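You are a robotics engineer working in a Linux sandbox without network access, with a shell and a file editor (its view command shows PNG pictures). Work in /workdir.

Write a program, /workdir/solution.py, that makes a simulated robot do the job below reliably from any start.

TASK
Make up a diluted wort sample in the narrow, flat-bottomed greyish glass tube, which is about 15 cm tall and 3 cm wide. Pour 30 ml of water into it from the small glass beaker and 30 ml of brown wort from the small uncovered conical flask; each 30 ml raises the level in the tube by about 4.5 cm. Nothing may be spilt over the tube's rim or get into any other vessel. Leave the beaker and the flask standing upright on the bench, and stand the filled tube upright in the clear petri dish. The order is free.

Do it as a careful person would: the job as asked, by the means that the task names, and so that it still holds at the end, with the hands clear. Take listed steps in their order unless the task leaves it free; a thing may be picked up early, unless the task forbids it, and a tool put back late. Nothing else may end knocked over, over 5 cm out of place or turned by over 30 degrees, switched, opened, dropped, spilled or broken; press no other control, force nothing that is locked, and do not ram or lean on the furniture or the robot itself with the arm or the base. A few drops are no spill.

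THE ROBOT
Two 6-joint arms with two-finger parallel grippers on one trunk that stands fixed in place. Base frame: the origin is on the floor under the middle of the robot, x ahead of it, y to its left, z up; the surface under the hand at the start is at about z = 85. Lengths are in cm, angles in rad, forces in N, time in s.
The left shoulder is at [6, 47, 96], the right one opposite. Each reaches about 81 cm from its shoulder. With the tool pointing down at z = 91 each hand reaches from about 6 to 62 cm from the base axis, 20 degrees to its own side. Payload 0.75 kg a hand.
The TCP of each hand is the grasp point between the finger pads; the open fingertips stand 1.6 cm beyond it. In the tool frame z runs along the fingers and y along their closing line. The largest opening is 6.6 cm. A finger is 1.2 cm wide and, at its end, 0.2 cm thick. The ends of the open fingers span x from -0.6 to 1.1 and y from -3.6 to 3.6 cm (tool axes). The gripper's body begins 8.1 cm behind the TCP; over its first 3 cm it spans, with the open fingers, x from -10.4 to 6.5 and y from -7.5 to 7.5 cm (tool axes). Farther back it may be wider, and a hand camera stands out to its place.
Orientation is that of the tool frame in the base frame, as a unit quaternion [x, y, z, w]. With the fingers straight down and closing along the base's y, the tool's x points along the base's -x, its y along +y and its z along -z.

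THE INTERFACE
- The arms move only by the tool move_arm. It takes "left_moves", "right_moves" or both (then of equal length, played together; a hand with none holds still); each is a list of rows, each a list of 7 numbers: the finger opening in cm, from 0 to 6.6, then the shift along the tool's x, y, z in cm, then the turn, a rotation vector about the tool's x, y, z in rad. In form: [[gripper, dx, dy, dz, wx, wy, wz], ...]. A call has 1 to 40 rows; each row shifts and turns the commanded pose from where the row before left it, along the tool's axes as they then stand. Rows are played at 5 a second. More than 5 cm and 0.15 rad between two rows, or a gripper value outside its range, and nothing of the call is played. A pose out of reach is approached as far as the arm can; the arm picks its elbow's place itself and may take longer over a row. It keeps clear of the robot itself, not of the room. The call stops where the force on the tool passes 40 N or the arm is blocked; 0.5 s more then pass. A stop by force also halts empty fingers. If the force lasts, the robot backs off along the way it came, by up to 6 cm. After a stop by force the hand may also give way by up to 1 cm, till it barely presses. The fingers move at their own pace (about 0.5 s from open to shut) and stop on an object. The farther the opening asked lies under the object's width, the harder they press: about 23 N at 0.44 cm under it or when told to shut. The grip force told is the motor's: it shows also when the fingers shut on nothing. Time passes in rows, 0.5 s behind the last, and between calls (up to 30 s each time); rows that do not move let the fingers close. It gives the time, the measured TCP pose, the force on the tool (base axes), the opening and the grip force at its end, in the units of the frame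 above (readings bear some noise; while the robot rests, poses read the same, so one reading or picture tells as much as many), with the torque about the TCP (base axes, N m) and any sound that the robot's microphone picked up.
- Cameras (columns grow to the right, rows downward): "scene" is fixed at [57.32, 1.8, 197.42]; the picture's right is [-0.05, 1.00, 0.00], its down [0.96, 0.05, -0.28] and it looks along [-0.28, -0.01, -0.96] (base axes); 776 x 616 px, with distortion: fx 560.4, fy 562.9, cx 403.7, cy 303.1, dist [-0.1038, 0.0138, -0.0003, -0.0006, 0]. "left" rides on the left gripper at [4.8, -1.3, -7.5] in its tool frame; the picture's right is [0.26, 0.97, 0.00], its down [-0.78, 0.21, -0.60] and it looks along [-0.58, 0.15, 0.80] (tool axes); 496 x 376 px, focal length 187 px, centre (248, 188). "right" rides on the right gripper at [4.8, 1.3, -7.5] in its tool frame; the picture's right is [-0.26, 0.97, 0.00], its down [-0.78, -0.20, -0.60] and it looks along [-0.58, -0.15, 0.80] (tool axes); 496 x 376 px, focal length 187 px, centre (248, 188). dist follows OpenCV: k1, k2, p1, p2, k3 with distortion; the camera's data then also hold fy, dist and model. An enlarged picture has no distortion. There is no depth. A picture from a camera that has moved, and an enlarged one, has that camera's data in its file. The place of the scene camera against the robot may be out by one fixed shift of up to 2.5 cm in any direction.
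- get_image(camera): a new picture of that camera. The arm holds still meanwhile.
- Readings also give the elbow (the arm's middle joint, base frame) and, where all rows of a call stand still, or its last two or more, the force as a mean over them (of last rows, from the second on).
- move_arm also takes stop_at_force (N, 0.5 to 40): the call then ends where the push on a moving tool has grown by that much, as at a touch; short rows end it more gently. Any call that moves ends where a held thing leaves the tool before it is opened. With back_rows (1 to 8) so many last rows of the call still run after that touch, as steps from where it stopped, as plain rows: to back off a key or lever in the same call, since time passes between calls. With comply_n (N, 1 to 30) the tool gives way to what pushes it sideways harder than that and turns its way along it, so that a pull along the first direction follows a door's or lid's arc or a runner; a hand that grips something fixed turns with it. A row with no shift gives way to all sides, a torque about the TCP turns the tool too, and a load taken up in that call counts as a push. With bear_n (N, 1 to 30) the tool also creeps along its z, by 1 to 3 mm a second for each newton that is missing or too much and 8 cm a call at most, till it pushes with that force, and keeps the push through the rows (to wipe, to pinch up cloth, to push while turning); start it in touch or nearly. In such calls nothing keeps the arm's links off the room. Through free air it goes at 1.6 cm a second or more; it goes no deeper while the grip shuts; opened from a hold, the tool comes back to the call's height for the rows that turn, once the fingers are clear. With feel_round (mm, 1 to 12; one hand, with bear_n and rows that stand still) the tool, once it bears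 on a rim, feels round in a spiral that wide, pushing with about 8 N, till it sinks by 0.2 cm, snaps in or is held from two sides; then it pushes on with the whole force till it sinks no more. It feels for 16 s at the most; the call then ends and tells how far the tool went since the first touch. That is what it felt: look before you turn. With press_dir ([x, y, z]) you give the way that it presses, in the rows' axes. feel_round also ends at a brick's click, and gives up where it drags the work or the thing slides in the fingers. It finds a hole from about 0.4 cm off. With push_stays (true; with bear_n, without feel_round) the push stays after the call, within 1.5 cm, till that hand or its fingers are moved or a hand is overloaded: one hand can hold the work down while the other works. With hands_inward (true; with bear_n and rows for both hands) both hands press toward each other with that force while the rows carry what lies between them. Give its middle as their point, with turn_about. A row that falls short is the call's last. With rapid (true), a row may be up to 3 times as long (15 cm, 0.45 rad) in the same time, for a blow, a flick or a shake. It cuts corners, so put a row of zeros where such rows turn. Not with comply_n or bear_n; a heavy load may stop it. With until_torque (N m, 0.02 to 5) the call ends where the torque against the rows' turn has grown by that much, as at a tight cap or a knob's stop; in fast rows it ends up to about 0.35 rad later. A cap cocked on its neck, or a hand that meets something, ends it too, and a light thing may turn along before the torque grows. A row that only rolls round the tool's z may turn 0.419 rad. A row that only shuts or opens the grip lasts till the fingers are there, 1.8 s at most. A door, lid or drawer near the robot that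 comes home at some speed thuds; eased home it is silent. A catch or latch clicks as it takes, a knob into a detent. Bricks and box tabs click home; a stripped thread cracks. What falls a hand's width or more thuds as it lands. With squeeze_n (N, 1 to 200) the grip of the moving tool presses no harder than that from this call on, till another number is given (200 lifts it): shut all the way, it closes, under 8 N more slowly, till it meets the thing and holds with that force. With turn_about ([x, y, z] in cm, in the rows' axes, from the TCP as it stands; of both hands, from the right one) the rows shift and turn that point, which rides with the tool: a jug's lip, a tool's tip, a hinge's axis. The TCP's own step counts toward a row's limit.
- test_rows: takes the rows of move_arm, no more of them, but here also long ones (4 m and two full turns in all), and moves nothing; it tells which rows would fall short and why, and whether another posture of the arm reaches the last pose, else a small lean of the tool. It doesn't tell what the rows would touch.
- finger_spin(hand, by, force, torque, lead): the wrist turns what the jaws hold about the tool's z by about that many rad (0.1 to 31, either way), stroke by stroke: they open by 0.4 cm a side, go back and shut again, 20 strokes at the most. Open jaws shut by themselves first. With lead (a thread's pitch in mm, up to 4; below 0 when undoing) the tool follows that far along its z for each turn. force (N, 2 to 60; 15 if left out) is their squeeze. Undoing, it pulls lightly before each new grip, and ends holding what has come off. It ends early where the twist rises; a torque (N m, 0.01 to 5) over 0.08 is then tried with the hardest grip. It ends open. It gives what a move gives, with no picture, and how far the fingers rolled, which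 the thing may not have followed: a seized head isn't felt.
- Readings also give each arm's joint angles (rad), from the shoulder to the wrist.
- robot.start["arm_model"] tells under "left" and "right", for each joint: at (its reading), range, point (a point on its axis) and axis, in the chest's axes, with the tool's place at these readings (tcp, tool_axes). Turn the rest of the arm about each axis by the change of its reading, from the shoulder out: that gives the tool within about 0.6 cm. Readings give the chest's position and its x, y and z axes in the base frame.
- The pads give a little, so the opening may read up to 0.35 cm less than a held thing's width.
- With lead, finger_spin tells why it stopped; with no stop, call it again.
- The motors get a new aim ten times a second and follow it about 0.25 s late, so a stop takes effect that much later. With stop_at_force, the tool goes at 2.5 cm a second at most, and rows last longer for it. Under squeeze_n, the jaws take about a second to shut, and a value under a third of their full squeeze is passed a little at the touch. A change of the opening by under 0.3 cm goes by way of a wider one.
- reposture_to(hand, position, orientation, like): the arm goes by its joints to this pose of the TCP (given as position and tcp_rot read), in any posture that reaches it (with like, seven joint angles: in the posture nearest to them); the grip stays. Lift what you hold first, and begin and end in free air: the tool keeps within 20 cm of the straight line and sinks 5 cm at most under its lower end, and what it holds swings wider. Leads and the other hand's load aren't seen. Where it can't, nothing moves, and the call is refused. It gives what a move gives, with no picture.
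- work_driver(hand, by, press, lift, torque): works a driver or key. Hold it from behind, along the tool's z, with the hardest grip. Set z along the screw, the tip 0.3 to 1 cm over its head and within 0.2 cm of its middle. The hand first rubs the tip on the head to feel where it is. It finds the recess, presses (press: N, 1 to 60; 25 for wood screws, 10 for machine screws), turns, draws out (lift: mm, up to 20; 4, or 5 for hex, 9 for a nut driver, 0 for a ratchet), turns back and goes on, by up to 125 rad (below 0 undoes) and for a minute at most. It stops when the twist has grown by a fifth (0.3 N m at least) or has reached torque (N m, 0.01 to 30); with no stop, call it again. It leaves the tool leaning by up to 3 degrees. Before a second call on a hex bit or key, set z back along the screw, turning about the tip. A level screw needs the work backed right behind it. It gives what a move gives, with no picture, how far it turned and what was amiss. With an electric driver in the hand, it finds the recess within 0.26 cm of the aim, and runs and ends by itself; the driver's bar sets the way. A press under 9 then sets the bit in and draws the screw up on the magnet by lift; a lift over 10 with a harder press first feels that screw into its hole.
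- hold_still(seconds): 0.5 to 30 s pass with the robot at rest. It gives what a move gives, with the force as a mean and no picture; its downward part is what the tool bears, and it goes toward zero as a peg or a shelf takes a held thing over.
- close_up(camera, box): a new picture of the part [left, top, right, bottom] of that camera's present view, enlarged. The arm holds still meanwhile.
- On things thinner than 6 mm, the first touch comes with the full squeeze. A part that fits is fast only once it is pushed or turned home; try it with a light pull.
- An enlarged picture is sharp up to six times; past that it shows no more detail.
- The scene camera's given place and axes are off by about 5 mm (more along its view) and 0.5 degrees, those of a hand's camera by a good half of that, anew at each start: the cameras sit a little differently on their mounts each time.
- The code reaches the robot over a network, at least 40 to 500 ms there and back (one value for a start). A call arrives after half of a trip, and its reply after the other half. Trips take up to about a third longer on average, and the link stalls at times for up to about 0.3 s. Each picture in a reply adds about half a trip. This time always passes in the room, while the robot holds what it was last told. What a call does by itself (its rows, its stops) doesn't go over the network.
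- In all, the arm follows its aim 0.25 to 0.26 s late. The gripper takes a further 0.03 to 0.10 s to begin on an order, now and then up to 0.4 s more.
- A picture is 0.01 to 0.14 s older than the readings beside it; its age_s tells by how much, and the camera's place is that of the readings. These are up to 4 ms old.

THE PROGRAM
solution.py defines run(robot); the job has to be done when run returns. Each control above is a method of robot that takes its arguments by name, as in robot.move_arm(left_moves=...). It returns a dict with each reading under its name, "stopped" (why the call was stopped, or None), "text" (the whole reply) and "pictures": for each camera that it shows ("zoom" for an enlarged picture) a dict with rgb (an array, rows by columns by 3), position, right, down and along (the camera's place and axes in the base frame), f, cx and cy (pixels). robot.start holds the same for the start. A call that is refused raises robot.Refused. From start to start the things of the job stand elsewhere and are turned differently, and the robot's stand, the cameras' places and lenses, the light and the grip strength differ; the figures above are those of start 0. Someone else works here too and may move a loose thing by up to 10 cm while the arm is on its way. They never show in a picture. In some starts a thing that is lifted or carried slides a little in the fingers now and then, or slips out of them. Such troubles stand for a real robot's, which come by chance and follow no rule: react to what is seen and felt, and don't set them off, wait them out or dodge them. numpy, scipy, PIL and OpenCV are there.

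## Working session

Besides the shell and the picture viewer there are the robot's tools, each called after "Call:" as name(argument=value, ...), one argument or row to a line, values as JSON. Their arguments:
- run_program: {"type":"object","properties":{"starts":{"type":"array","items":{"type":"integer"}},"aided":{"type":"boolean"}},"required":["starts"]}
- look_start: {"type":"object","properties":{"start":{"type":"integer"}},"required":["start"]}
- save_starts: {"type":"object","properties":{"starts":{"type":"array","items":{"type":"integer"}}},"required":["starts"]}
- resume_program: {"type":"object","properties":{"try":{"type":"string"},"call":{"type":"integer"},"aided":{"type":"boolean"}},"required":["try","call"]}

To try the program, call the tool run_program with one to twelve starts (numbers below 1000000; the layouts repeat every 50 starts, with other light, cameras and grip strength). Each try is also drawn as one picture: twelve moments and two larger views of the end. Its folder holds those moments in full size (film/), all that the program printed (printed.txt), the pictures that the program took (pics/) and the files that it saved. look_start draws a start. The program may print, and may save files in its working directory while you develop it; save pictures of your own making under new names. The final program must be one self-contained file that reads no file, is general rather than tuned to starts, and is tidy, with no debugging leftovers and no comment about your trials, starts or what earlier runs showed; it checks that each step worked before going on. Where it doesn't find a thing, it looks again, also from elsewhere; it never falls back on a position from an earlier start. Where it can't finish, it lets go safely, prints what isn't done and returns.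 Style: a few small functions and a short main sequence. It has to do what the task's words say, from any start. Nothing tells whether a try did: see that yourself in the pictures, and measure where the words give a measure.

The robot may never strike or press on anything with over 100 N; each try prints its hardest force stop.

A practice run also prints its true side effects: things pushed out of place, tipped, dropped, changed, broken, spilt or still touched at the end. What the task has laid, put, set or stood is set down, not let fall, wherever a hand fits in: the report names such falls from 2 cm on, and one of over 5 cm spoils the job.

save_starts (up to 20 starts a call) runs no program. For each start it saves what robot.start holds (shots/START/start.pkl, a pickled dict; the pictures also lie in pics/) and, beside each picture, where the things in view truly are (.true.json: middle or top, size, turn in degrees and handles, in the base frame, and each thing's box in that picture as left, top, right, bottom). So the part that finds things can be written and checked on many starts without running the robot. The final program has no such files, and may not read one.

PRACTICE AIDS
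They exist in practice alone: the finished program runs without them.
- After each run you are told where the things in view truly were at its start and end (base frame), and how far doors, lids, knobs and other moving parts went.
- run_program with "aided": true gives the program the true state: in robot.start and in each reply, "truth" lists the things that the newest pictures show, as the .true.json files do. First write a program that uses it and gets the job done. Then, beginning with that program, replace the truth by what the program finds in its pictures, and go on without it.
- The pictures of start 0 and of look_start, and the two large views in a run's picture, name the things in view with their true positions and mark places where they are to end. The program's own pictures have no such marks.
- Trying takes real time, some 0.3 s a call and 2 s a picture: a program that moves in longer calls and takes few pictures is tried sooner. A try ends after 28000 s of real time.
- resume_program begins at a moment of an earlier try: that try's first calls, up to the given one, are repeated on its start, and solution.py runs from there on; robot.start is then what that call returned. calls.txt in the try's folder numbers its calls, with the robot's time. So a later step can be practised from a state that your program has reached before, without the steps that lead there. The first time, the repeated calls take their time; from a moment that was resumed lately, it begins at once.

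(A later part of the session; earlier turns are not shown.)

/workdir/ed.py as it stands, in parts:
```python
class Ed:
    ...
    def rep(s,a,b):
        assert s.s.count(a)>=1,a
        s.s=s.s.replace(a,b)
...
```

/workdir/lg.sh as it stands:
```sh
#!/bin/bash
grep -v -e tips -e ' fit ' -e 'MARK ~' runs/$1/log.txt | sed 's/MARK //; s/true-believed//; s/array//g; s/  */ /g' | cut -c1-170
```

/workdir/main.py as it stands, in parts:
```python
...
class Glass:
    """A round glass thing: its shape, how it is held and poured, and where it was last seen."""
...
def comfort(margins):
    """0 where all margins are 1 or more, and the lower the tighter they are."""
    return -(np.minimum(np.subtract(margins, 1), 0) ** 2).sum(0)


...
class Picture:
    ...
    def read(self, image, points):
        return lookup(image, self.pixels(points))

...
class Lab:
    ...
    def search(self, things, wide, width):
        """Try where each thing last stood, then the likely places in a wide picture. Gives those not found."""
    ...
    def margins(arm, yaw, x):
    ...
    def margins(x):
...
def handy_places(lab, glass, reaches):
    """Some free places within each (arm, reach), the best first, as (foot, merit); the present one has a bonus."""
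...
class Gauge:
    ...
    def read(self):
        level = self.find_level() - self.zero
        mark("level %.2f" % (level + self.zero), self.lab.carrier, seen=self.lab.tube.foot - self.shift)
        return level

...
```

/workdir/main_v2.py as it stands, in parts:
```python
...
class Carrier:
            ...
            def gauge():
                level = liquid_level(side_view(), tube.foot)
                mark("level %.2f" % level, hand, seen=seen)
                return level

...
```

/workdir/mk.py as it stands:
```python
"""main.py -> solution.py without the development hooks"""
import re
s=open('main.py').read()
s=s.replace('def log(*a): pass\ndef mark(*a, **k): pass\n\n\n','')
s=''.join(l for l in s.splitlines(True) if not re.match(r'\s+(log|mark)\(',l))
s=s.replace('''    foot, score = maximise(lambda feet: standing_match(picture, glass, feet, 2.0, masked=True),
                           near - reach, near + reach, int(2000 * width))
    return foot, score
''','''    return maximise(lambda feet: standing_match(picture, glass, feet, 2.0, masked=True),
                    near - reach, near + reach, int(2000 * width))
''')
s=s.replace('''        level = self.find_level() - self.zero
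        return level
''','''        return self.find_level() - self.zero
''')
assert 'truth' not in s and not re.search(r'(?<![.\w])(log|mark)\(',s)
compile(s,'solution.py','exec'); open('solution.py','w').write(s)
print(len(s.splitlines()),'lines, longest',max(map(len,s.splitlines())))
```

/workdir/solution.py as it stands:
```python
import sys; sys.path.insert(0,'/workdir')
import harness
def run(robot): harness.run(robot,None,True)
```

```bash
cd /workdir && cat k25.py; cat lv.sh; cat > k26.py <<'E'
import sys,glob,re,numpy as np
P=[];tot=[]
for p in sys.argv[1:]:
  for d in sorted(glob.glob(f'runs/{p}_*')):
    try: L=open(d+'/log.txt').read().splitlines()
    except: continue
    lv=[(('final' in l),float(re.search(r'level (\S+)',l).group(1))) for l in L if 'level' in l and 'beaker' in l and 'MARK' in l]
    fin=[v for f,v in lv if f]
    if not fin: continue
    # tare = the last of the first agreeing pair
    for i in range(1,len(lv)):
        if abs(lv[i][1]-lv[i-1][1])<0.15: t=lv[i][1];break
    seq=[t]+fin
    for k,(a,b) in enumerate(zip(seq,seq[1:])): P.append((k,t+4.5-a,b-a))
    tot.append(fin[-1]-t)
P=np.array(P);tot=np.array(tot)
print(len(tot),tot.mean().round(2),tot.std().round(2),np.sort(tot).round(2))
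Q=P[P[:,0]>0]
for lo,hi in ((0,.45),(.45,.6),(.6,.8),(.8,1.1),(1.1,1.6),(1.6,2.2),(2.2,3),(3,5)):
    q=Q[(Q[:,1]>lo)&(Q[:,1]<=hi)]
    if len(q): print(lo,hi,len(q),'missing',q[:,1].mean().round(2),'rise',q[:,2].mean().round(2),'over',(q[:,2]-q[:,1]).mean().round(2),(q[:,2]-q[:,1]).std().round(2))
E
python3 k26.py 033 034 035 036 037 038 043 046
```

```text
import glob,re,sys
for d in sorted(sum((glob.glob('runs/'+p+'*') for p in sys.argv[1:]),[])):
    t=open(d+'/log.txt').read()
    f=re.findall(r'final level (\S+) flask',t); b=re.findall(r'final level (\S+) beaker',t)
    if len(f)>1: print(d,f,b)
#!/bin/bash
for d in runs/$1*; do echo "== $d"; grep -E "level|MOVED|MISHAP" $d/log.txt | awk '{ if ($4=="level") { if ($5!=p || on) {printf "%s@%s ", $5, $9; if (p!="" && $5!=p) on=1}; p=$5 } else if ($4=="final") {printf "FINAL %s\n", $6; on=0; p=""} else print substr($0,1,150) }' | head -8 | cut -c1-420; done
58 4.56 0.39 [2.15 4.1  4.15 4.15 4.15 4.2  4.2  4.3  4.3  4.4  4.4  4.4  4.4  4.45
 4.45 4.5  4.5  4.5  4.5  4.55 4.55 4.55 4.55 4.6  4.6  4.65 4.65 4.65
 4.65 4.65 4.65 4.65 4.65 4.65 4.7  4.7  4.7  4.7  4.7  4.7  4.7  4.7
 4.75 4.75 4.75 4.75 4.75 4.75 4.8  4.8  4.85 4.85 4.85 4.85 4.9  4.95
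 4.95 5.05]
0 0.45 6 missing 0.41 rise 0.52 over 0.12 0.1
0.45 0.6 17 missing 0.53 rise 0.68 over 0.16 0.18
0.6 0.8 19 missing 0.69 rise 0.86 over 0.17 0.12
0.8 1.1 7 missing 0.92 rise 1.05 over 0.13 0.17
1.6 2.2 7 missing 2.04 rise 1.69 over -0.35 0.09
2.2 3 39 missing 2.69 rise 2.07 over -0.62 0.15
3 5 11 missing 3.48 rise 2.8 over -0.68 0.65
```

```bash
cd /workdir && sed -i 's/    tot.append(fin\[-1\]-t)/    tot.append(fin[-1]-t)\n    if tot[-1]<4: print(d,seq)/' k26.py && python3 k26.py 033 034 035 036 037 038 043 046 | head -2
```

```text
runs/037_start2002 [6.65, 6.65, 8.8]
58 4.56 0.39 [2.15 4.1  4.15 4.15 4.15 4.2  4.2  4.3  4.3  4.4  4.4  4.4  4.4  4.45
```

```bash
cd /workdir && bash lv.sh 037_start2002; bash lg.sh 037_start2002 | grep -n -i -e mishap -e final
```

```text
== runs/037_start2002
0.30@70.5 0.50@83.1 0.85@83.8 0.90@84.3 2.15@84.4 2.75@85.1 3.40@85.2 3.80@85.5 4.20@85.5 4.60@69.6 4.60@69.8 FINAL 4.60
4.70@55.2 4.55@55.2 6.70@55.6 6.65@55.5 FINAL 6.65
8.80@55.2 FINAL 8.80
#323 t=630 MISHAP the dish is not seen where it was
80:#206 t=415 final level 4.60 flask w=3.28 tilt 69.8 true 70 [-0.42 -0.09 -0.17] lag [-0.03 -0.07 0.57]
102:#271 t=538 final level 6.65 beaker w=0.52 tilt 55.5 true 56 [-0.46 -0.1 -0.05] lag [0.01 0.03 0.38]
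107:#281 t=559 final level 8.80 beaker w=0.52 tilt 55.2 true 56 [-0.49 -0.08 -0.1 ] lag [-0.15 -0.02 0.09]
117:#323 t=630 MISHAP the dish is not seen where it was
```

```bash
cd /workdir && cat ed.py && python3 - <<'E'
from ed import Ed
with Ed() as e:
    e.rep('''        for self.opening in openings:
            self.send''','''        for opening in openings:
            self.opening = opening
            self.send''')
    e.rep('''    for lab.tube.foot, merit in list(handy_places(lab, lab.tube, reaches)):
''','''    for place, merit in list(handy_places(lab, lab.tube, reaches)):
        lab.tube.foot = place
''')
    e.rep("best, best_merit = lab.tube.foot, merit","best, best_merit = place, merit")
    e.rep("(target - gauge.lab.level) + 0.8","(target - gauge.lab.level) + 0.75")
    e.rep('''        self.flask = Glass("flask", ((3.5, 0), (4.1, 1.5), (1.62, 10.7), (1.62, 13.7), (1.85, 14.2)),
                           ((4.1, 1.2), (1.82, 14.1)), grip_at=(0, 12.1), grip_width=(2.9, 3.9), pitch=(0.17, 0.33),
                           reach=68, lip=1.85, onset=radians(84.5), fall=1.6, gain=86, shortfall=0.5)
        self.beaker = Glass("beaker", ((3.4, 0), (3.4, 8.8), (3.8, 9.5)),
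                            ((3.38, 8.8), (3.8, 9.5)), grip_at=(3.3, 8.0), grip_width=(0.13, 0.9), pitch=(1.0, pi - 1.0),
                            reach=54, lip=4.25, onset=radians(69), fall=0.9, gain=30, shortfall=0.3)
        self.dish = Glass("dish", ((4.4, 0), (4.4, 1.4)), ((4.33, 1.4),))
        self.tube = Glass("tube", ((1.56, 0), (1.56, 15)), ((1.56, 0), (1.56, 15)),
''','''        self.flask = Glass("flask", profile=((3.5, 0), (4.1, 1.5), (1.62, 10.7), (1.62, 13.7), (1.85, 14.2)),
                           rings=((4.1, 1.2), (1.82, 14.1)),
                           grip_at=(0, 12.1), grip_width=(2.9, 3.9), pitch=(0.17, 0.33), reach=68,
                           lip=1.85, onset=radians(84.5), fall=1.6, gain=86, shortfall=0.5)
        self.beaker = Glass("beaker", profile=((3.4, 0), (3.4, 8.8), (3.8, 9.5)), rings=((3.38, 8.8), (3.8, 9.5)),
                            grip_at=(3.3, 8.0), grip_width=(0.13, 0.9), pitch=(1.0, pi - 1.0), reach=54,
                            lip=4.25, onset=radians(69), fall=0.9, gain=30, shortfall=0.3)
        self.dish = Glass("dish", profile=((4.4, 0), (4.4, 1.4)), rings=((4.33, 1.4),))
        self.tube = Glass("tube", profile=((1.56, 0), (1.56, 15)), rings=((1.56, 0), (1.56, 15)),
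''')
    e.rep('"""Whether close-ups from above show the thing standing near one of the places; if so, note where it fits best."""',
          '"""Whether close-ups from above show the thing standing near one of the places; notes where it fits best."""')
E
python3 mk.py; awk 'length>120{print FILENAME": "FNR": "length}' solution.py; python3 -m pyflakes solution.py 2>&1 | head; grep -n '^\s*$' solution.py | wc -l; grep -n -i -E 'trial|earlier|start [0-9]|debug|todo' solution.py
```

```text
class Ed:
    def __init__(s,f='main.py'): s.f=f; s.s=open(f).read()
    def rep(s,a,b):
        assert s.s.count(a)>=1,a
        s.s=s.s.replace(a,b)
    def between(s,a,b,new):
        i=s.s.index(a); j=s.s.index(b,i) if b else len(s.s); s.s=s.s[:i]+new+s.s[j:]
    def __enter__(s): return s
    def __exit__(s,t,*a):
        if t is None: open(s.f,'w').write(s.s)
1197 lines, longest 126
solution.py: 837: 126
python3.13: No module named pyflakes
217
```

```bash
cd /workdir && python3 - <<'E'
from ed import Ed
with Ed() as e:
    e.rep('''        return 2 * comfort(margins(x)) - 5 * foot_cut_off - norm((abs(x) - (1.0, 21, 30, 1.0)) * (0.6, 0.04, 0.04, 1), axis=1)
''','''        off_best_view = norm((abs(x) - (1.0, 21, 30, 1.0)) * (0.6, 0.04, 0.04, 1), axis=1)
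        return 2 * comfort(margins(x)) - 5 * foot_cut_off - off_best_view
''')
E
python3 mk.py; cp main.py main_v17.py
```

```text
1198 lines, longest 118
```

Call:
run_program(
  starts=[6023,6025,6026,6028,6030,6031,6033,6035,6036,6037],
)

```text
start 6023: the program ran to its end; ended at 672 s after 329 calls; force stops 0; side effects: none; picture: runs/047_start6023/film.png
truly, at the start (base frame, cm): small beaker middle [34.6, 10.3, 89.8], turned -38.0 degrees; comparison tube middle [49.6, 24.1, 92.5], turned -82.0 degrees; culture bench top [55.0, -20.0, 85.0], turned -180.0 degrees; small wort flask middle [39.3, 35.0, 92.1], turned -104.0 degrees; petri dish middle [67.9, 14.0, 85.7], turned 30.0 degrees; hot plate dial middle [44.4, -53.5, 93.1], turned to 0.0 degrees (shut 0.0, open 270.0); thin glass rod middle [56.9, -45.8, 109.2], turned 180.0 degrees; indicator flask middle [56.4, -46.0, 104.5], turned 180.0 degrees; bath power button middle [55.4, 26.7, 95.2], slid to -0.0 (shut 0.0, open 0.2); hot plate middle [56.7, -47.5, 90.0], turned 180.0 degrees; bath temperature dial middle [54.7, 32.4, 94.9], turned to 0.0 degrees (shut 0.0, open 300.0); bath lid middle [64.8, 31.9, 104.4], turned -132.0 degrees; bath ring middle [64.8, 31.9, 103.2], turned -180.0 degrees
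truly, at the end (base frame, cm): small beaker middle [34.5, 10.4, 89.8], turned -45.0 degrees; comparison tube middle [67.1, 14.4, 92.9], turned -105.0 degrees; culture bench top [55.0, -20.0, 85.0], turned -180.0 degrees; small wort flask middle [39.3, 34.6, 92.1], turned -101.0 degrees; petri dish middle [67.9, 14.0, 85.7], turned 30.0 degrees
truly, parts that move: hot plate dial turns from 0 (shut) to 270 (open) degrees: 0 at the start, 0 to 0 on the way, 0 at the end; bath power button slides from 0 (shut) to 2 (open) mm: -0 at the start, -0 to -0 on the way, -0 at the end; bath temperature dial turns from 0 (shut) to 300 (open) degrees: 0 at the start, 0 to 0 on the way, 0 at the end; second bench drawer slides from 0 (shut) to 360 (open) mm: 30 at the start, 30 to 30 on the way, 30 at the end
Done: the tube stands in the dish, filled to 9.9 cm.

start 6025: the program ran to its end; ended at 571 s after 323 calls; force stops 0; side effects: none; picture: runs/047_start6025/film.png
truly, at the start (base frame, cm): small beaker middle [44.3, -10.6, 89.8], turned 157.0 degrees; comparison tube middle [42.5, 13.2, 92.5], turned -2.0 degrees; culture bench top [55.0, -30.0, 85.0], turned -180.0 degrees; small wort flask middle [40.2, 22.1, 92.1], turned -80.0 degrees; petri dish middle [54.5, 5.3, 85.7], turned 170.0 degrees; paper cover middle [47.2, 53.0, 101.0], turned -177.0 degrees; paper cover middle [35.5, 69.6, 101.3], turned -177.0 degrees; paper cover middle [39.3, 42.3, 89.3], turned 180.0 degrees; paper cover middle [47.1, 64.5, 100.9], turned -155.0 degrees; thin glass rod middle [56.9, -55.8, 109.2], turned 180.0 degrees; large wort flask middle [47.2, 53.0, 93.8], turned -177.0 degrees; indicator flask middle [56.4, -56.0, 104.5], turned 180.0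 degrees; hot plate dial middle [44.4, -63.5, 93.1], turned to 0.0 degrees (shut 0.0, open 270.0); large wort flask middle [35.5, 69.6, 93.8], turned -177.0 degrees; large water flask middle [47.1, 64.5, 93.8], turned -155.0 degrees; bath lid middle [64.8, 39.5, 104.4], turned -126.0 degrees
truly, at the end (base frame, cm): small beaker middle [44.8, -10.7, 89.8], turned 147.0 degrees; comparison tube middle [54.7, 5.0, 92.9], turned -27.0 degrees; culture bench top [55.0, -30.0, 85.0], turned -180.0 degrees; small wort flask middle [40.9, 22.1, 92.1], turned -80.0 degrees; petri dish middle [54.5, 5.3, 85.7], turned 170.0 degrees; paper cover middle [39.3, 42.3, 89.3], turned 180.0 degrees
truly, parts that move: hot plate dial turns from 0 (shut) to 270 (open) degrees: 0 at the start, 0 to 0 on the way, 0 at the end; bath temperature dial turns from 0 (shut) to 300 (open) degrees: 0 at the start, 0 to 0 on the way, 0 at the end; bath power button slides from 0 (shut) to 2 (open) mm: -0 at the start, -0 to -0 on the way, -0 at the end; second bench drawer slides from 0 (shut) to 360 (open) mm: 30 at the start, 30 to 30 on the way, 30 at the end
Done: the tube stands in the dish, filled to 9.2 cm.

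start 6026: the program ran to its end; ended at 876 s after 485 calls; force stops 0; side effects: beaker broken; spilled 70 ml or g; beaker was dropped, not set down; something was spilt; picture: runs/047_start6026/film.png
truly, at the start (base frame, cm): small beaker middle [31.1, -6.9, 89.8], turned -174.0 degrees; comparison tube middle [43.2, 7.2, 92.5], turned -146.0 degrees; culture bench top [55.0, -35.0, 85.0], turned 180.0 degrees; small wort flask middle [43.9, 23.0, 92.1], turned -161.0 degrees; petri dish middle [55.8, -21.2, 85.7], turned -88.0 degrees; paper cover middle [47.2, 48.0, 101.0], turned -177.0 degrees; paper cover middle [35.5, 64.6, 101.3], turned -177.0 degrees; paper cover middle [47.1, 59.5, 100.9], turned -156.0 degrees; paper cover middle [39.3, 37.3, 89.3], turned 180.0 degrees; large wort flask middle [47.2, 48.0, 93.8], turned -177.0 degrees; large wort flask middle [35.5, 64.6, 93.8], turned -177.0 degrees; large water flask middle [47.1, 59.5, 93.8], turned -156.0 degrees; paper cover middle [47.4, 72.5, 100.9], turned -157.0 degrees; bath lid middle [64.8, 52.1, 104.4], turned -160.0 degrees; bath ring middle [64.8, 52.1, 103.2], turned 180.0 degrees; bath lid middle [64.8, 34.5, 104.4], turned -126.0 degrees
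truly, at the end (base frame, cm): comparison tube middle [44.1, -8.3, 92.5], turned -131.0 degrees; culture bench top [55.0, -35.0, 85.0], turned 180.0 degrees; small wort flask middle [43.9, 22.5, 92.1], turned -164.0 degrees; petri dish middle [49.7, -23.0, 85.7], turned -88.0 degrees; paper cover middle [39.3, 37.3, 89.3], turned 180.0 degrees; paper cover middle [47.2, 48.0, 101.0], turned -177.0 degrees
truly, parts that move: bath temperature dial turns from 0 (shut) to 300 (open) degrees: 0 at the start, 0 to 0 on the way, 0 at the end; bath power button slides from 0 (shut) to 2 (open) mm: -0 at the start, -0 to -0 on the way, -0 at the end; second bench drawer slides from 0 (shut) to 360 (open) mm: 30 at the start, 30 to 30 on the way, 30 at the end; hot plate dial turns from 0 (shut) to 270 (open) degrees: 0 at the start, 0 to 0 on the way, 0 at the end
Mishap: the beaker slipped from the fingers
Mishap: the grip on the beaker missed
Mishap: not seen standing on the bench: dish
Mishap: not seen standing on the bench: dish
Mishap: not seen standing on the bench: dish
Mishap: not seen standing on the bench: dish
Mishap: not seen standing on the bench: dish
Not done: pouring the water, standing the tube in the dish

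start 6028: the program ran to its end; ended at 588 s after 336 calls; force stops 0; side effects: none; picture: runs/047_start6028/film.png
truly, at the start (base frame, cm): small beaker middle [32.5, -13.5, 89.8], turned 130.0 degrees; comparison tube middle [51.5, 14.8, 92.5], turned 168.0 degrees; culture bench top [55.0, -35.0, 85.0], turned -180.0 degrees; small wort flask middle [45.1, 25.3, 92.1], turned -180.0 degrees; petri dish middle [64.5, -2.0, 85.7], turned -56.0 degrees; paper cover middle [47.2, 48.0, 101.0], turned -177.0 degrees; paper cover middle [35.5, 64.6, 101.3], turned -177.0 degrees; paper cover middle [47.1, 59.5, 100.9], turned -155.0 degrees; paper cover middle [39.3, 37.3, 89.3], turned 180.0 degrees; large wort flask middle [47.2, 48.0, 93.8], turned -177.0 degrees; thin glass rod middle [56.9, -60.8, 109.2], turned 180.0 degrees; large wort flask middle [35.5, 64.6, 93.8], turned -177.0 degrees; large water flask middle [47.1, 59.5, 93.8], turned -155.0 degrees; indicator flask middle [56.4, -61.0, 104.5], turned 180.0 degrees; paper cover middle [47.4, 72.5, 100.9], turned -157.0 degrees; bath lid middle [64.8, 52.1, 104.4], turned -160.0 degrees
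truly, at the end (base frame, cm): small beaker middle [33.2, -13.7, 89.8], turned 137.0 degrees; comparison tube middle [64.9, -2.1, 92.9], turned 63.0 degrees; culture bench top [55.0, -35.0, 85.0], turned -180.0 degrees; small wort flask middle [45.1, 25.2, 92.1], turned -176.0 degrees; petri dish middle [64.5, -2.0, 85.7], turned -56.0 degrees; paper cover middle [39.3, 37.3, 89.3], turned 180.0 degrees; paper cover middle [47.2, 48.0, 101.0], turned -177.0 degrees
truly, parts that move: bath temperature dial turns from 0 (shut) to 300 (open) degrees: 0 at the start, 0 to 0 on the way, 0 at the end; bath power button slides from 0 (shut) to 2 (open) mm: -0 at the start, -0 to -0 on the way, -0 at the end; second bench drawer slides from 0 (shut) to 360 (open) mm: 30 at the start, 30 to 30 on the way, 30 at the end; third bench drawer slides from 0 (shut) to 360 (open) mm: 0 at the start, 0 to 0 on the way, 0 at the end
Done: the tube stands in the dish, filled to 9.1 cm.

start 6030: the program ran to its end; ended at 645 s after 338 calls; force stops 0; side effects: none; picture: runs/047_start6030/film.png
truly, at the start (base frame, cm): small beaker middle [48.4, 14.5, 89.8], turned 15.0 degrees; comparison tube middle [37.6, 19.9, 92.5], turned -37.0 degrees; culture bench top [55.0, -25.0, 85.0], turned -180.0 degrees; small wort flask middle [48.9, 42.4, 92.1], turned 104.0 degrees; petri dish middle [54.6, -11.3, 85.7], turned 7.0 degrees; thin glass rod middle [56.9, -50.8, 109.2], turned 180.0 degrees; hot plate dial middle [44.4, -58.5, 93.1], turned to 0.0 degrees (shut 0.0, open 270.0); indicator flask middle [56.4, -51.0, 104.5], turned 180.0 degrees; hot plate middle [56.7, -52.5, 90.0], turned 180.0 degrees; bath power button middle [55.4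, 21.7, 95.2], slid to -0.0 (shut 0.0, open 0.2); bath temperature dial middle [54.7, 27.4, 94.9], turned to 0.0 degrees (shut 0.0, open 300.0); bath lid middle [64.8, 26.9, 104.4], turned -132.0 degrees; bath ring middle [64.8, 26.9, 103.2], turned -180.0 degrees
truly, at the end (base frame, cm): small beaker middle [38.8, 8.0, 89.8], turned -12.0 degrees; comparison tube middle [54.0, -10.8, 92.9], turned -11.0 degrees; culture bench top [55.0, -25.0, 85.0], turned -180.0 degrees; small wort flask middle [49.0, 42.4, 92.1], turned 104.0 degrees; petri dish middle [54.6, -11.3, 85.7], turned 7.0 degrees; paper cover middle [39.3, 47.3, 89.3], turned 180.0 degrees
truly, parts that move: hot plate dial turns from 0 (shut) to 270 (open) degrees: 0 at the start, 0 to 0 on the way, 0 at the end; bath power button slides from 0 (shut) to 2 (open) mm: -0 at the start, -0 to -0 on the way, -0 at the end; bath temperature dial turns from 0 (shut) to 300 (open) degrees: 0 at the start, 0 to 0 on the way, 0 at the end; second bench drawer slides from 0 (shut) to 360 (open) mm: 30 at the start, 30 to 30 on the way, 30 at the end
Done: the tube stands in the dish, filled to 9.1 cm.

start 6031: the program ran to its end; ended at 617 s after 361 calls; force stops 0; side effects: none; picture: runs/047_start6031/film.png
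truly, at the start (base frame, cm): small beaker middle [37.4, 2.6, 89.8], turned 20.0 degrees; comparison tube middle [51.7, 20.5, 92.5], turned -153.0 degrees; culture bench top [55.0, -30.0, 85.0], turned -180.0 degrees; small wort flask middle [35.6, 29.2, 92.1], turned -67.0 degrees; petri dish middle [64.3, -3.5, 85.7], turned 44.0 degrees; paper cover middle [47.2, 53.0, 101.0], turned -177.0 degrees; paper cover middle [35.5, 69.6, 101.3], turned -177.0 degrees; paper cover middle [39.3, 42.3, 89.3], turned 180.0 degrees; paper cover middle [47.1, 64.5, 100.9], turned -155.0 degrees; thin glass rod middle [56.9, -55.8, 109.2], turned 180.0 degrees; large wort flask middle [47.2, 53.0, 93.8], turned -177.0 degrees; indicator flask middle [56.4, -56.0, 104.5], turned 180.0 degrees; hot plate dial middle [44.4, -63.5, 93.1], turned to 0.0 degrees (shut 0.0, open 270.0); large wort flask middle [35.5, 69.6, 93.8], turned -177.0 degrees; large water flask middle [47.1, 64.5, 93.8], turned -155.0 degrees; bath lid middle [64.8, 39.5, 104.4], turned -126.0 degrees
truly, at the end (base frame, cm): small beaker middle [41.2, -24.8, 89.8], turned 30.0 degrees; comparison tube middle [64.0, -3.2, 92.9], turned 139.0 degrees; culture bench top [55.0, -30.0, 85.0], turned -180.0 degrees; small wort flask middle [35.5, 29.3, 92.1], turned -63.0 degrees; petri dish middle [64.3, -3.5, 85.7], turned 44.0 degrees; paper cover middle [39.3, 42.3, 89.3], turned 180.0 degrees
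truly, parts that move: hot plate dial turns from 0 (shut) to 270 (open) degrees: 0 at the start, 0 to 0 on the way, 0 at the end; bath temperature dial turns from 0 (shut) to 300 (open) degrees: 0 at the start, 0 to 0 on the way, 0 at the end; bath power button slides from 0 (shut) to 2 (open) mm: -0 at the start, -0 to -0 on the way, -0 at the end; second bench drawer slides from 0 (shut) to 360 (open) mm: 30 at the start, 30 to 30 on the way, 30 at the end
Done: the tube stands in the dish, filled to 8.9 cm.

start 6033: the program ran to its end; ended at 697 s after 349 calls; force stops 0; side effects: none; picture: runs/047_start6033/film.png
truly, at the start (base frame, cm): small beaker middle [36.8, -6.6, 89.8], turned -97.0 degrees; comparison tube middle [38.5, 16.9, 92.5], turned 50.0 degrees; culture bench top [55.0, -30.0, 85.0], turned -180.0 degrees; small wort flask middle [48.7, 20.6, 92.1], turned -106.0 degrees; petri dish middle [55.7, -2.3, 85.7], turned -176.0 degrees; paper cover middle [47.2, 53.0, 101.0], turned -177.0 degrees; paper cover middle [35.5, 69.6, 101.3], turned -177.0 degrees; paper cover middle [39.3, 42.3, 89.3], turned 180.0 degrees; paper cover middle [47.1, 64.5, 100.9], turned -155.0 degrees; thin glass rod middle [56.9, -55.8, 109.2], turned 180.0 degrees; large wort flask middle [47.2, 53.0, 93.8], turned -177.0 degrees; indicator flask middle [56.4, -56.0, 104.5], turned 180.0 degrees; hot plate dial middle [44.4, -63.5, 93.1], turned to 0.0 degrees (shut 0.0, open 270.0); large wort flask middle [35.5, 69.6, 93.8], turned -177.0 degrees; large water flask middle [47.1, 64.5, 93.8], turned -155.0 degrees; bath lid middle [64.8, 39.5, 104.4], turned -126.0 degrees
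truly, at the end (base frame, cm): small beaker middle [37.5, -6.6, 89.8], turned -96.0 degrees; comparison tube middle [55.5, -2.1, 92.9], turned 46.0 degrees; culture bench top [55.0, -30.0, 85.0], turned -180.0 degrees; small wort flask middle [49.1, 20.7, 92.1], turned -106.0 degrees; petri dish middle [55.7, -2.3, 85.7], turned -176.0 degrees; paper cover middle [39.3, 42.3, 89.3], turned 180.0 degrees
truly, parts that move: hot plate dial turns from 0 (shut) to 270 (open) degrees: 0 at the start, 0 to 0 on the way, 0 at the end; bath temperature dial turns from 0 (shut) to 300 (open) degrees: 0 at the start, 0 to 0 on the way, 0 at the end; bath power button slides from 0 (shut) to 2 (open) mm: -0 at the start, -0 to -0 on the way, -0 at the end; second bench drawer slides from 0 (shut) to 360 (open) mm: 30 at the start, 30 to 30 on the way, 30 at the end
Done: the tube stands in the dish, filled to 9.7 cm.

start 6035: the program ran to its end; ended at 566 s after 332 calls; force stops 0; side effects: none; picture: runs/047_start6035/film.png
truly, at the start (base frame, cm): small beaker middle [37.4, -13.9, 89.8], turned -171.0 degrees; comparison tube middle [41.6, 10.2, 92.5], turned -163.0 degrees; culture bench top [55.0, -35.0, 85.0], turned -180.0 degrees; small wort flask middle [37.9, 26.9, 92.1], turned -120.0 degrees; petri dish middle [56.9, -24.3, 85.7], turned -29.0 degrees; paper cover middle [47.2, 48.0, 101.0], turned -177.0 degrees; paper cover middle [35.5, 64.6, 101.3], turned -177.0 degrees; paper cover middle [47.1, 59.5, 100.9], turned -155.0 degrees; paper cover middle [39.3, 37.3, 89.3], turned 180.0 degrees; large wort flask middle [47.2, 48.0, 93.8], turned -177.0 degrees; thin glass rod middle [56.9, -60.8, 109.2], turned 180.0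 degrees; large wort flask middle [35.5, 64.6, 93.8], turned -177.0 degrees; large water flask middle [47.1, 59.5, 93.8], turned -155.0 degrees; indicator flask middle [56.4, -61.0, 104.5], turned 180.0 degrees; paper cover middle [47.4, 72.5, 100.9], turned -157.0 degrees; hot plate dial middle [44.4, -68.5, 93.1], turned to 0.0 degrees (shut 0.0, open 270.0)
truly, at the end (base frame, cm): small beaker middle [37.7, -14.0, 89.8], turned -172.0 degrees; comparison tube middle [56.5, -24.0, 92.9], turned -167.0 degrees; culture bench top [55.0, -35.0, 85.0], turned -180.0 degrees; small wort flask middle [38.3, 26.7, 92.1], turned -120.0 degrees; petri dish middle [56.9, -24.3, 85.7], turned -29.0 degrees; paper cover middle [39.3, 37.3, 89.3], turned 180.0 degrees; paper cover middle [47.2, 48.0, 101.0], turned -177.0 degrees
truly, parts that move: hot plate dial turns from 0 (shut) to 270 (open) degrees: 0 at the start, 0 to 0 on the way, 0 at the end; bath temperature dial turns from 0 (shut) to 300 (open) degrees: 0 at the start, 0 to 0 on the way, 0 at the end; bath power button slides from 0 (shut) to 2 (open) mm: -0 at the start, -0 to -0 on the way, -0 at the end; second bench drawer slides from 0 (shut) to 360 (open) mm: 30 at the start, 30 to 30 on the way, 30 at the end
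Done: the tube stands in the dish, filled to 9.1 cm.

start 6036: the program ran to its end; ended at 640 s after 370 calls; force stops 0; side effects: none; picture: runs/047_start6036/film.png
truly, at the start (base frame, cm): small beaker middle [51.1, -7.7, 89.8], turned -20.0 degrees; comparison tube middle [44.5, 9.3, 92.5], turned -19.0 degrees; culture bench top [55.0, -30.0, 85.0], turned -180.0 degrees; small wort flask middle [39.3, 22.4, 92.1], turned -83.0 degrees; petri dish middle [64.2, 4.3, 85.7], turned -51.0 degrees; paper cover middle [47.2, 53.0, 101.0], turned -177.0 degrees; paper cover middle [35.5, 69.6, 101.3], turned -177.0 degrees; paper cover middle [39.3, 42.3, 89.3], turned 180.0 degrees; paper cover middle [47.1, 64.5, 100.9], turned -155.0 degrees; thin glass rod middle [56.9, -55.8, 109.2], turned 180.0 degrees; large wort flask middle [47.2, 53.0, 93.8], turned -177.0 degrees; indicator flask middle [56.4, -56.0, 104.5], turned 180.0 degrees; hot plate dial middle [44.4, -63.5, 93.1], turned to 0.0 degrees (shut 0.0, open 270.0); large wort flask middle [35.5, 69.6, 93.8], turned -177.0 degrees; large water flask middle [47.1, 64.5, 93.8], turned -155.0 degrees; bath lid middle [64.8, 39.5, 104.4], turned -126.0 degrees
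truly, at the end (base frame, cm): small beaker middle [41.5, -26.6, 89.8], turned 2.0 degrees; comparison tube middle [64.2, 3.8, 92.9], turned -10.0 degrees; culture bench top [55.0, -30.0, 85.0], turned -180.0 degrees; small wort flask middle [39.7, 22.4, 92.1], turned -82.0 degrees; petri dish middle [64.2, 4.3, 85.7], turned -51.0 degrees; paper cover middle [39.3, 42.3, 89.3], turned 180.0 degrees
truly, parts that move: hot plate dial turns from 0 (shut) to 270 (open) degrees: 0 at the start, 0 to 0 on the way, 0 at the end; bath temperature dial turns from 0 (shut) to 300 (open) degrees: 0 at the start, 0 to 0 on the way, 0 at the end; bath power button slides from 0 (shut) to 2 (open) mm: -0 at the start, -0 to -0 on the way, -0 at the end; second bench drawer slides from 0 (shut) to 360 (open) mm: 30 at the start, 30 to 30 on the way, 30 at the end
Done: the tube stands in the dish, filled to 9.3 cm.

start 6037: the program ran to its end; ended at 679 s after 375 calls; force stops 0; side effects: none; picture: runs/047_start6037/film.png
truly, at the start (base frame, cm): small beaker middle [47.9, 2.0, 89.8], turned -161.0 degrees; comparison tube middle [57.1, 14.1, 92.5], turned 25.0 degrees; culture bench top [60.0, -35.0, 85.0], turned -180.0 degrees; small wort flask middle [53.4, 30.9, 92.1], turned -7.0 degrees; petri dish middle [57.4, -17.0, 85.7], turned -2.0 degrees; paper cover middle [40.5, 64.6, 101.3], turned -177.0 degrees; paper cover middle [52.2, 48.0, 101.0], turned -177.0 degrees; paper cover middle [52.1, 59.5, 100.9], turned -155.0 degrees; paper cover middle [44.3, 37.3, 89.3], turned 180.0 degrees; large wort flask middle [40.5, 64.6, 93.8], turned -177.0 degrees; large wort flask middle [52.2, 48.0, 93.8], turned -177.0 degrees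; thin glass rod middle [61.9, -60.8, 109.2], turned 180.0 degrees; large water flask middle [52.1, 59.5, 93.8], turned -155.0 degrees; paper cover middle [52.4, 72.5, 100.9], turned -157.0 degrees; hot plate dial middle [49.4, -68.5, 93.1], turned to 0.0 degrees (shut 0.0, open 270.0); indicator flask middle [61.4, -61.0, 104.5], turned 180.0 degrees
truly, at the end (base frame, cm): small beaker middle [44.8, 18.6, 89.8], turned -174.0 degrees; comparison tube middle [57.6, -16.7, 92.9], turned 11.0 degrees; culture bench top [60.0, -35.0, 85.0], turned -180.0 degrees; small wort flask middle [53.7, 30.0, 92.1], turned -5.0 degrees; petri dish middle [57.4, -17.0, 85.7], turned -2.0 degrees; paper cover middle [44.3, 37.3, 89.3], turned 180.0 degrees
truly, parts that move: hot plate dial turns from 0 (shut) to 270 (open) degrees: 0 at the start, 0 to 0 on the way, 0 at the end; bath temperature dial turns from 0 (shut) to 300 (open) degrees: 0 at the start, 0 to 0 on the way, 0 at the end; bath power button slides from 0 (shut) to 2 (open) mm: -0 at the start, -0 to -0 on the way, -0 at the end; third bench drawer slides from 0 (shut) to 360 (open) mm: 0 at the start, 0 to 0 on the way, 0 at the end; second bench drawer slides from 0 (shut) to 360 (open) mm: 30 at the start, 30 to 30 on the way, 30 at the end
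Done: the tube stands in the dish, filled to 9.6 cm.
```

View /workdir/runs/047_start6026/film.png

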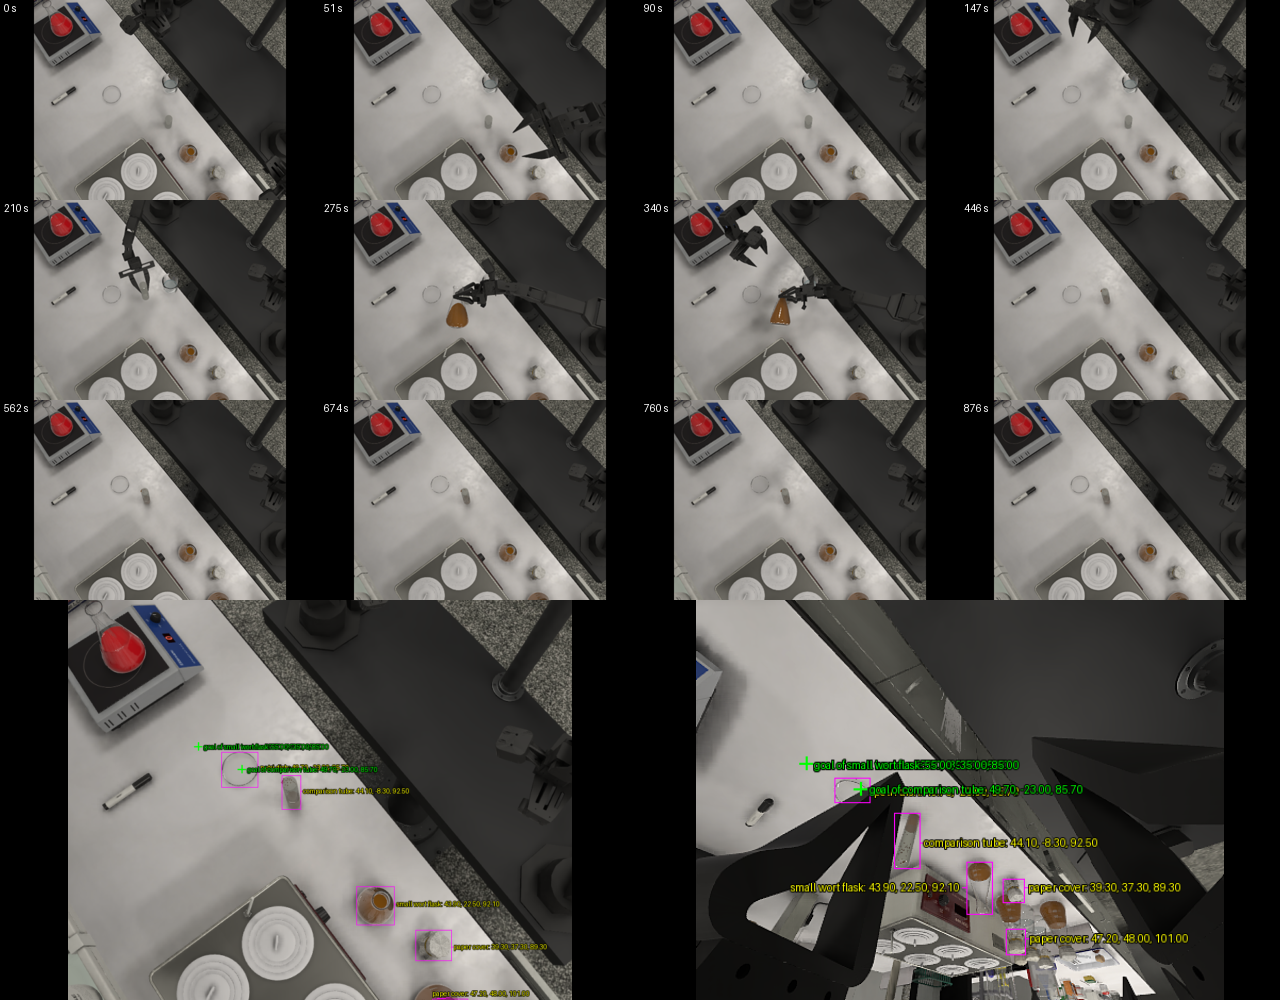

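```bash
cd /workdir; ls runs/047_start6026; sed -n 215,275p runs/047_start6026/calls.txt | cut -c1-200; ls runs/047_start6026/pics | tr '\n' ' '
```

```text
calls.txt
film
film.png
pics
printed.txt
solution.py
215 436.0 s move_arm
216 444.8 s move_arm
217 446.1 s move_arm
218 446.4 s get_image
219 446.9 s close_up
220 447.7 s close_up
221 449.6 s close_up
222 450.5 s close_up
223 451.2 s close_up
224 460.9 s move_arm
225 463.4 s move_arm
226 464.5 s move_arm
227 464.8 s get_image
228 465.3 s close_up
229 468.1 s move_arm
230 469.8 s move_arm
231 471.2 s move_arm
232 473.1 s move_arm
233 475.9 s move_arm
234 482.4 s move_arm
235 482.7 s get_image
236 483.3 s close_up
237 484.1 s close_up
238 485.9 s close_up
239 486.8 s close_up
240 488.0 s close_up
241 488.8 s close_up
242 489.5 s close_up
243 490.2 s close_up
244 493.2 s move_arm
245 493.6 s get_image
246 496.2 s move_arm
247 496.6 s close_up
248 497.7 s close_up
249 498.4 s close_up
250 499.2 s close_up
251 502.1 s move_arm
252 502.5 s get_image
253 505.1 s move_arm
254 505.4 s close_up
255 506.4 s close_up
256 507.3 s close_up
257 508.2 s close_up
258 512.6 s move_arm
259 512.9 s get_image
260 516.9 s move_arm
261 517.3 s close_up
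262 518.1 s close_up
263 518.9 s close_up
264 519.8 s close_up
265 524.1 s move_arm
266 524.5 s get_image
267 528.5 s move_arm
268 528.9 s close_up
269 530.0 s close_up
270 530.9 s close_up
271 531.7 s close_up
272 537.6 s move_arm
273 538.0 s get_image
274 543.6 s move_arm
275 544.0 s close_up
000_left.json 000_left.png 000_right.json 000_right.png 000_scene.json 000_scene.png 004_scene.json 004_scene.png 007_zoom.json 007_zoom.png 010_zoom.json 010_zoom.png 012_zoom.json 012_zoom.png 016_zoom.json 016_zoom.png 019_zoom.json 019_zoom.png 022_zoom.json 022_zoom.png 025_zoom.json 025_zoom.png 028_zoom.json 028_zoom.png 031_zoom.json 031_zoom.png 034_zoom.json 034_zoom.png 040_zoom.json 040_zoom.png 044_zoom.json 044_zoom.png 047_zoom.json 047_zoom.png 050_zoom.json 050_zoom.png 052_zoom.json 052_zoom.png 055_zoom.json 055_zoom.png 057_zoom.json 057_zoom.png 060_zoom.json 060_zoom.png 062_scene.json 062_scene.png 063_zoom.json 063_zoom.png 064_zoom.json 064_zoom.png 065_zoom.json 065_zoom.png 066_zoom.json 066_zoom.png 067_zoom.json 067_zoom.png 068_zoom.json 068_zoom.png 069_zoom.json 069_zoom.png 070_zoom.json 070_zoom.png 071_zoom.json 071_zoom.png 073_zoom.json 073_zoom.png 074_zoom.json 074_zoom.png 079_scene.json 079_scene.png 080_zoom.json 080_zoom.png 092_right.json 092_right.png 093_zoom.json 093_zoom.png 115_scene.json 115_scene.png 116_zoom.json 116_zoom.png 117_zoom.json 117_zoom.png 118_zoom.json 118_zoom.png 119_zoom.json 119_zoom.png 123_scene.json 123_scene.png 124_zoom.json 124_zoom.png 134_right.json 134_right.png 135_zoom.json 135_zoom.png 143_zoom.json 143_zoom.png 145_zoom.json 145_zoom.png 147_zoom.json 147_zoom.png 148_zoom.json 148_zoom.png 149_zoom.json 149_zoom.png 155_zoom.json 155_zoom.png 157_zoom.json 157_zoom.png 159_zoom.json 159_zoom.png 161_zoom.json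 161_zoom.png 163_zoom.json 163_zoom.png 165_zoom.json 165_zoom.png 167_zoom.json 167_zoom.png 169_zoom.json 169_zoom.png 171_zoom.json 171_zoom.png 174_zoom.json 174_zoom.png 176_zoom.json 176_zoom.png 178_zoom.json 178_zoom.png 180_zoom.json 180_zoom.png 182_zoom.json 182_zoom.png 184_zoom.json 184_zoom.png 186_zoom.json 186_zoom.png 188_zoom.json 188_zoom.png 190_zoom.json 190_zoom.png 192_zoom.json 192_zoom.png 195_zoom.json 195_zoom.png 197_zoom.json 197_zoom.png 202_zoom.json 202_zoom.png 204_zoom.json 204_zoom.png 230_scene.json 230_scene.png 231_zoom.json 231_zoom.png 232_zoom.json 232_zoom.png 233_zoom.json 233_zoom.png 234_zoom.json 234_zoom.png 239_scene.json 239_scene.png 240_zoom.json 240_zoom.png 244_right.json 244_right.png 251_scene.json 251_scene.png 252_zoom.json 252_zoom.png 253_zoom.json 253_zoom.png 254_zoom.json 254_zoom.png 255_zoom.json 255_zoom.png 256_zoom.json 256_zoom.png 260_scene.json 260_scene.png 261_zoom.json 261_zoom.png 268_scene.json 268_scene.png 269_zoom.json 269_zoom.png 270_zoom.json 270_zoom.png 271_zoom.json 271_zoom.png 272_zoom.json 272_zoom.png 273_zoom.json 273_zoom.png 274_zoom.json 274_zoom.png 275_zoom.json 275_zoom.png 276_zoom.json 276_zoom.png 278_left.json 278_left.png 280_zoom.json 280_zoom.png 281_zoom.json 281_zoom.png 282_zoom.json 282_zoom.png 283_zoom.json 283_zoom.png 285_right.json 285_right.png 287_zoom.json 287_zoom.png 288_zoom.json 288_zoom.png 289_zoom.json 289_zoom.png 290_zoom.json 290_zoom.png 293_left.json 293_left.png 295_zoom.json 295_zoom.png 296_zoom.json 296_zoom.png 297_zoom.json 297_zoom.png 298_zoom.json 298_zoom.png 300_right.json 300_right.png 302_zoom.json 302_zoom.png 303_zoom.json 303_zoom.png 304_zoom.json 304_zoom.png 305_zoom.json 305_zoom.png 308_left.json 308_left.png 310_zoom.json 310_zoom.png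 311_zoom.json 311_zoom.png 312_zoom.json 312_zoom.png 313_zoom.json 313_zoom.png 315_right.json 315_right.png 317_zoom.json 317_zoom.png 318_zoom.json 318_zoom.png 319_zoom.json 319_zoom.png 320_zoom.json 320_zoom.png 321_scene.json 321_scene.png 322_zoom.json 322_zoom.png 323_zoom.json 323_zoom.png 324_zoom.json 324_zoom.png 325_zoom.json 325_zoom.png 326_zoom.json 326_zoom.png 327_zoom.json 327_zoom.png 328_zoom.json 328_zoom.png 330_left.json 330_left.png 332_zoom.json 332_zoom.png 333_zoom.json 333_zoom.png 334_zoom.json 334_zoom.png 335_zoom.json 335_zoom.png 337_right.json 337_right.png 339_zoom.json 339_zoom.png 340_zoom.json 340_zoom.png 341_zoom.json 341_zoom.png 342_zoom.json 342_zoom.png 344_left.json 344_left.png 347_zoom.json 347_zoom.png 348_zoom.json 348_zoom.png 349_zoom.json 349_zoom.png 350_zoom.json 350_zoom.png 352_right.json 352_right.png 354_zoom.json 354_zoom.png 355_zoom.json 355_zoom.png 356_zoom.json 356_zoom.png 357_zoom.json 357_zoom.png 359_left.json 359_left.png 361_zoom.json 361_zoom.png 362_zoom.json 362_zoom.png 363_zoom.json 363_zoom.png 364_zoom.json 364_zoom.png 367_right.json 367_right.png 369_zoom.json 369_zoom.png 370_zoom.json 370_zoom.png 371_zoom.json 371_zoom.png 372_zoom.json 372_zoom.png 373_scene.json 373_scene.png 374_zoom.json 374_zoom.png 375_zoom.json 375_zoom.png 376_zoom.json 376_zoom.png 377_zoom.json 377_zoom.png 378_zoom.json 378_zoom.png 379_zoom.json 379_zoom.png 380_zoom.json 380_zoom.png 382_left.json 382_left.png 384_zoom.json 384_zoom.png 385_zoom.json 385_zoom.png 386_zoom.json 386_zoom.png 387_zoom.json 387_zoom.png 389_right.json 389_right.png 391_zoom.json 391_zoom.png 392_zoom.json 392_zoom.png 393_zoom.json 393_zoom.png 394_zoom.json 394_zoom.png 396_left.json 396_left.png 398_zoom.json 398_zoom.png 399_zoom.json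 399_zoom.png 401_zoom.json 401_zoom.png 402_zoom.json 402_zoom.png 404_right.json 404_right.png 406_zoom.json 406_zoom.png 407_zoom.json 407_zoom.png 408_zoom.json 408_zoom.png 409_zoom.json 409_zoom.png 411_left.json 411_left.png 413_zoom.json 413_zoom.png 414_zoom.json 414_zoom.png 415_zoom.json 415_zoom.png 416_zoom.json 416_zoom.png 418_right.json 418_right.png 421_zoom.json 421_zoom.png 422_zoom.json 422_zoom.png 423_zoom.json 423_zoom.png 424_zoom.json 424_zoom.png 425_scene.json 425_scene.png 426_zoom.json 426_zoom.png 427_zoom.json 427_zoom.png 428_zoom.json 428_zoom.png 429_zoom.json 429_zoom.png 430_zoom.json 430_zoom.png 431_zoom.json 431_zoom.png 432_zoom.json 432_zoom.png 434_left.json 434_left.png 436_zoom.json 436_zoom.png 437_zoom.json 437_zoom.png 438_zoom.json 438_zoom.png 439_zoom.json 439_zoom.png 441_right.json 441_right.png 443_zoom.json 443_zoom.png 444_zoom.json 444_zoom.png 445_zoom.json 445_zoom.png 446_zoom.json 446_zoom.png 448_left.json 448_left.png 450_zoom.json 450_zoom.png 451_zoom.json 451_zoom.png 452_zoom.json 452_zoom.png 453_zoom.json 453_zoom.png 456_right.json 456_right.png 458_zoom.json 458_zoom.png 459_zoom.json 459_zoom.png 460_zoom.json 460_zoom.png 461_zoom.json 461_zoom.png 463_left.json 463_left.png 465_zoom.json 465_zoom.png 466_zoom.json 466_zoom.png 467_zoom.json 467_zoom.png 468_zoom.json 468_zoom.png 470_right.json 470_right.png 472_zoom.json 472_zoom.png 473_zoom.json 473_zoom.png 474_zoom.json 474_zoom.png 475_zoom.json 475_zoom.png 476_scene.json 476_scene.png 477_zoom.json 477_zoom.png 478_zoom.json 478_zoom.png 479_zoom.json 479_zoom.png 480_zoom.json 480_zoom.png 481_zoom.json 481_zoom.png 482_zoom.json 482_zoom.png 483_zoom.json 483_zoom.png 485_left.json 485_left.png 487_zoom.json 487_zoom.png 488_zoom.json 488_zoom.png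 489_zoom.json 489_zoom.png 490_zoom.json 490_zoom.png 492_right.json 492_right.png 494_zoom.json 494_zoom.png 495_zoom.json 495_zoom.png 496_zoom.json 496_zoom.png 497_zoom.json 497_zoom.png 499_left.json 499_left.png 501_zoom.json 501_zoom.png 502_zoom.json 502_zoom.png 503_zoom.json 503_zoom.png 504_zoom.json 504_zoom.png 506_right.json 506_right.png 509_zoom.json 509_zoom.png 510_zoom.json 510_zoom.png 511_zoom.json 511_zoom.png 512_zoom.json 512_zoom.png 514_left.json 514_left.png 516_zoom.json 516_zoom.png 517_zoom.json 517_zoom.png 518_zoom.json 518_zoom.png 519_zoom.json 519_zoom.png 521_right.json 521_right.png 523_zoom.json 523_zoom.png 524_zoom.json 524_zoom.png 525_zoom.json 525_zoom.png 526_zoom.json 526_zoom.png 
```

```bash
cd /workdir && sed -n 205,218p runs/047_start6026/calls.txt; python3 - <<'E'
from PIL import Image
d='runs/047_start6026/pics/'
ims=[Image.open(d+n+'.png').convert('RGB').resize((560,440)) for n in ('232_zoom','240_zoom','244_right','251_scene','254_zoom','261_zoom')]
m=Image.new('RGB',(1680,880))
for i,im in enumerate(ims): m.paste(im,(560*(i%3),440*(i//3)))
m.save('m.png')
E
```

```text
205 422.3 s move_arm
206 423.3 s move_arm
207 423.7 s get_image
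208 424.2 s close_up
209 426.9 s move_arm
210 428.4 s move_arm
211 429.9 s move_arm
212 430.2 s get_image
213 432.8 s move_arm
214 434.7 s move_arm
215 436.0 s move_arm
216 444.8 s move_arm
217 446.1 s move_arm
218 446.4 s get_image
```

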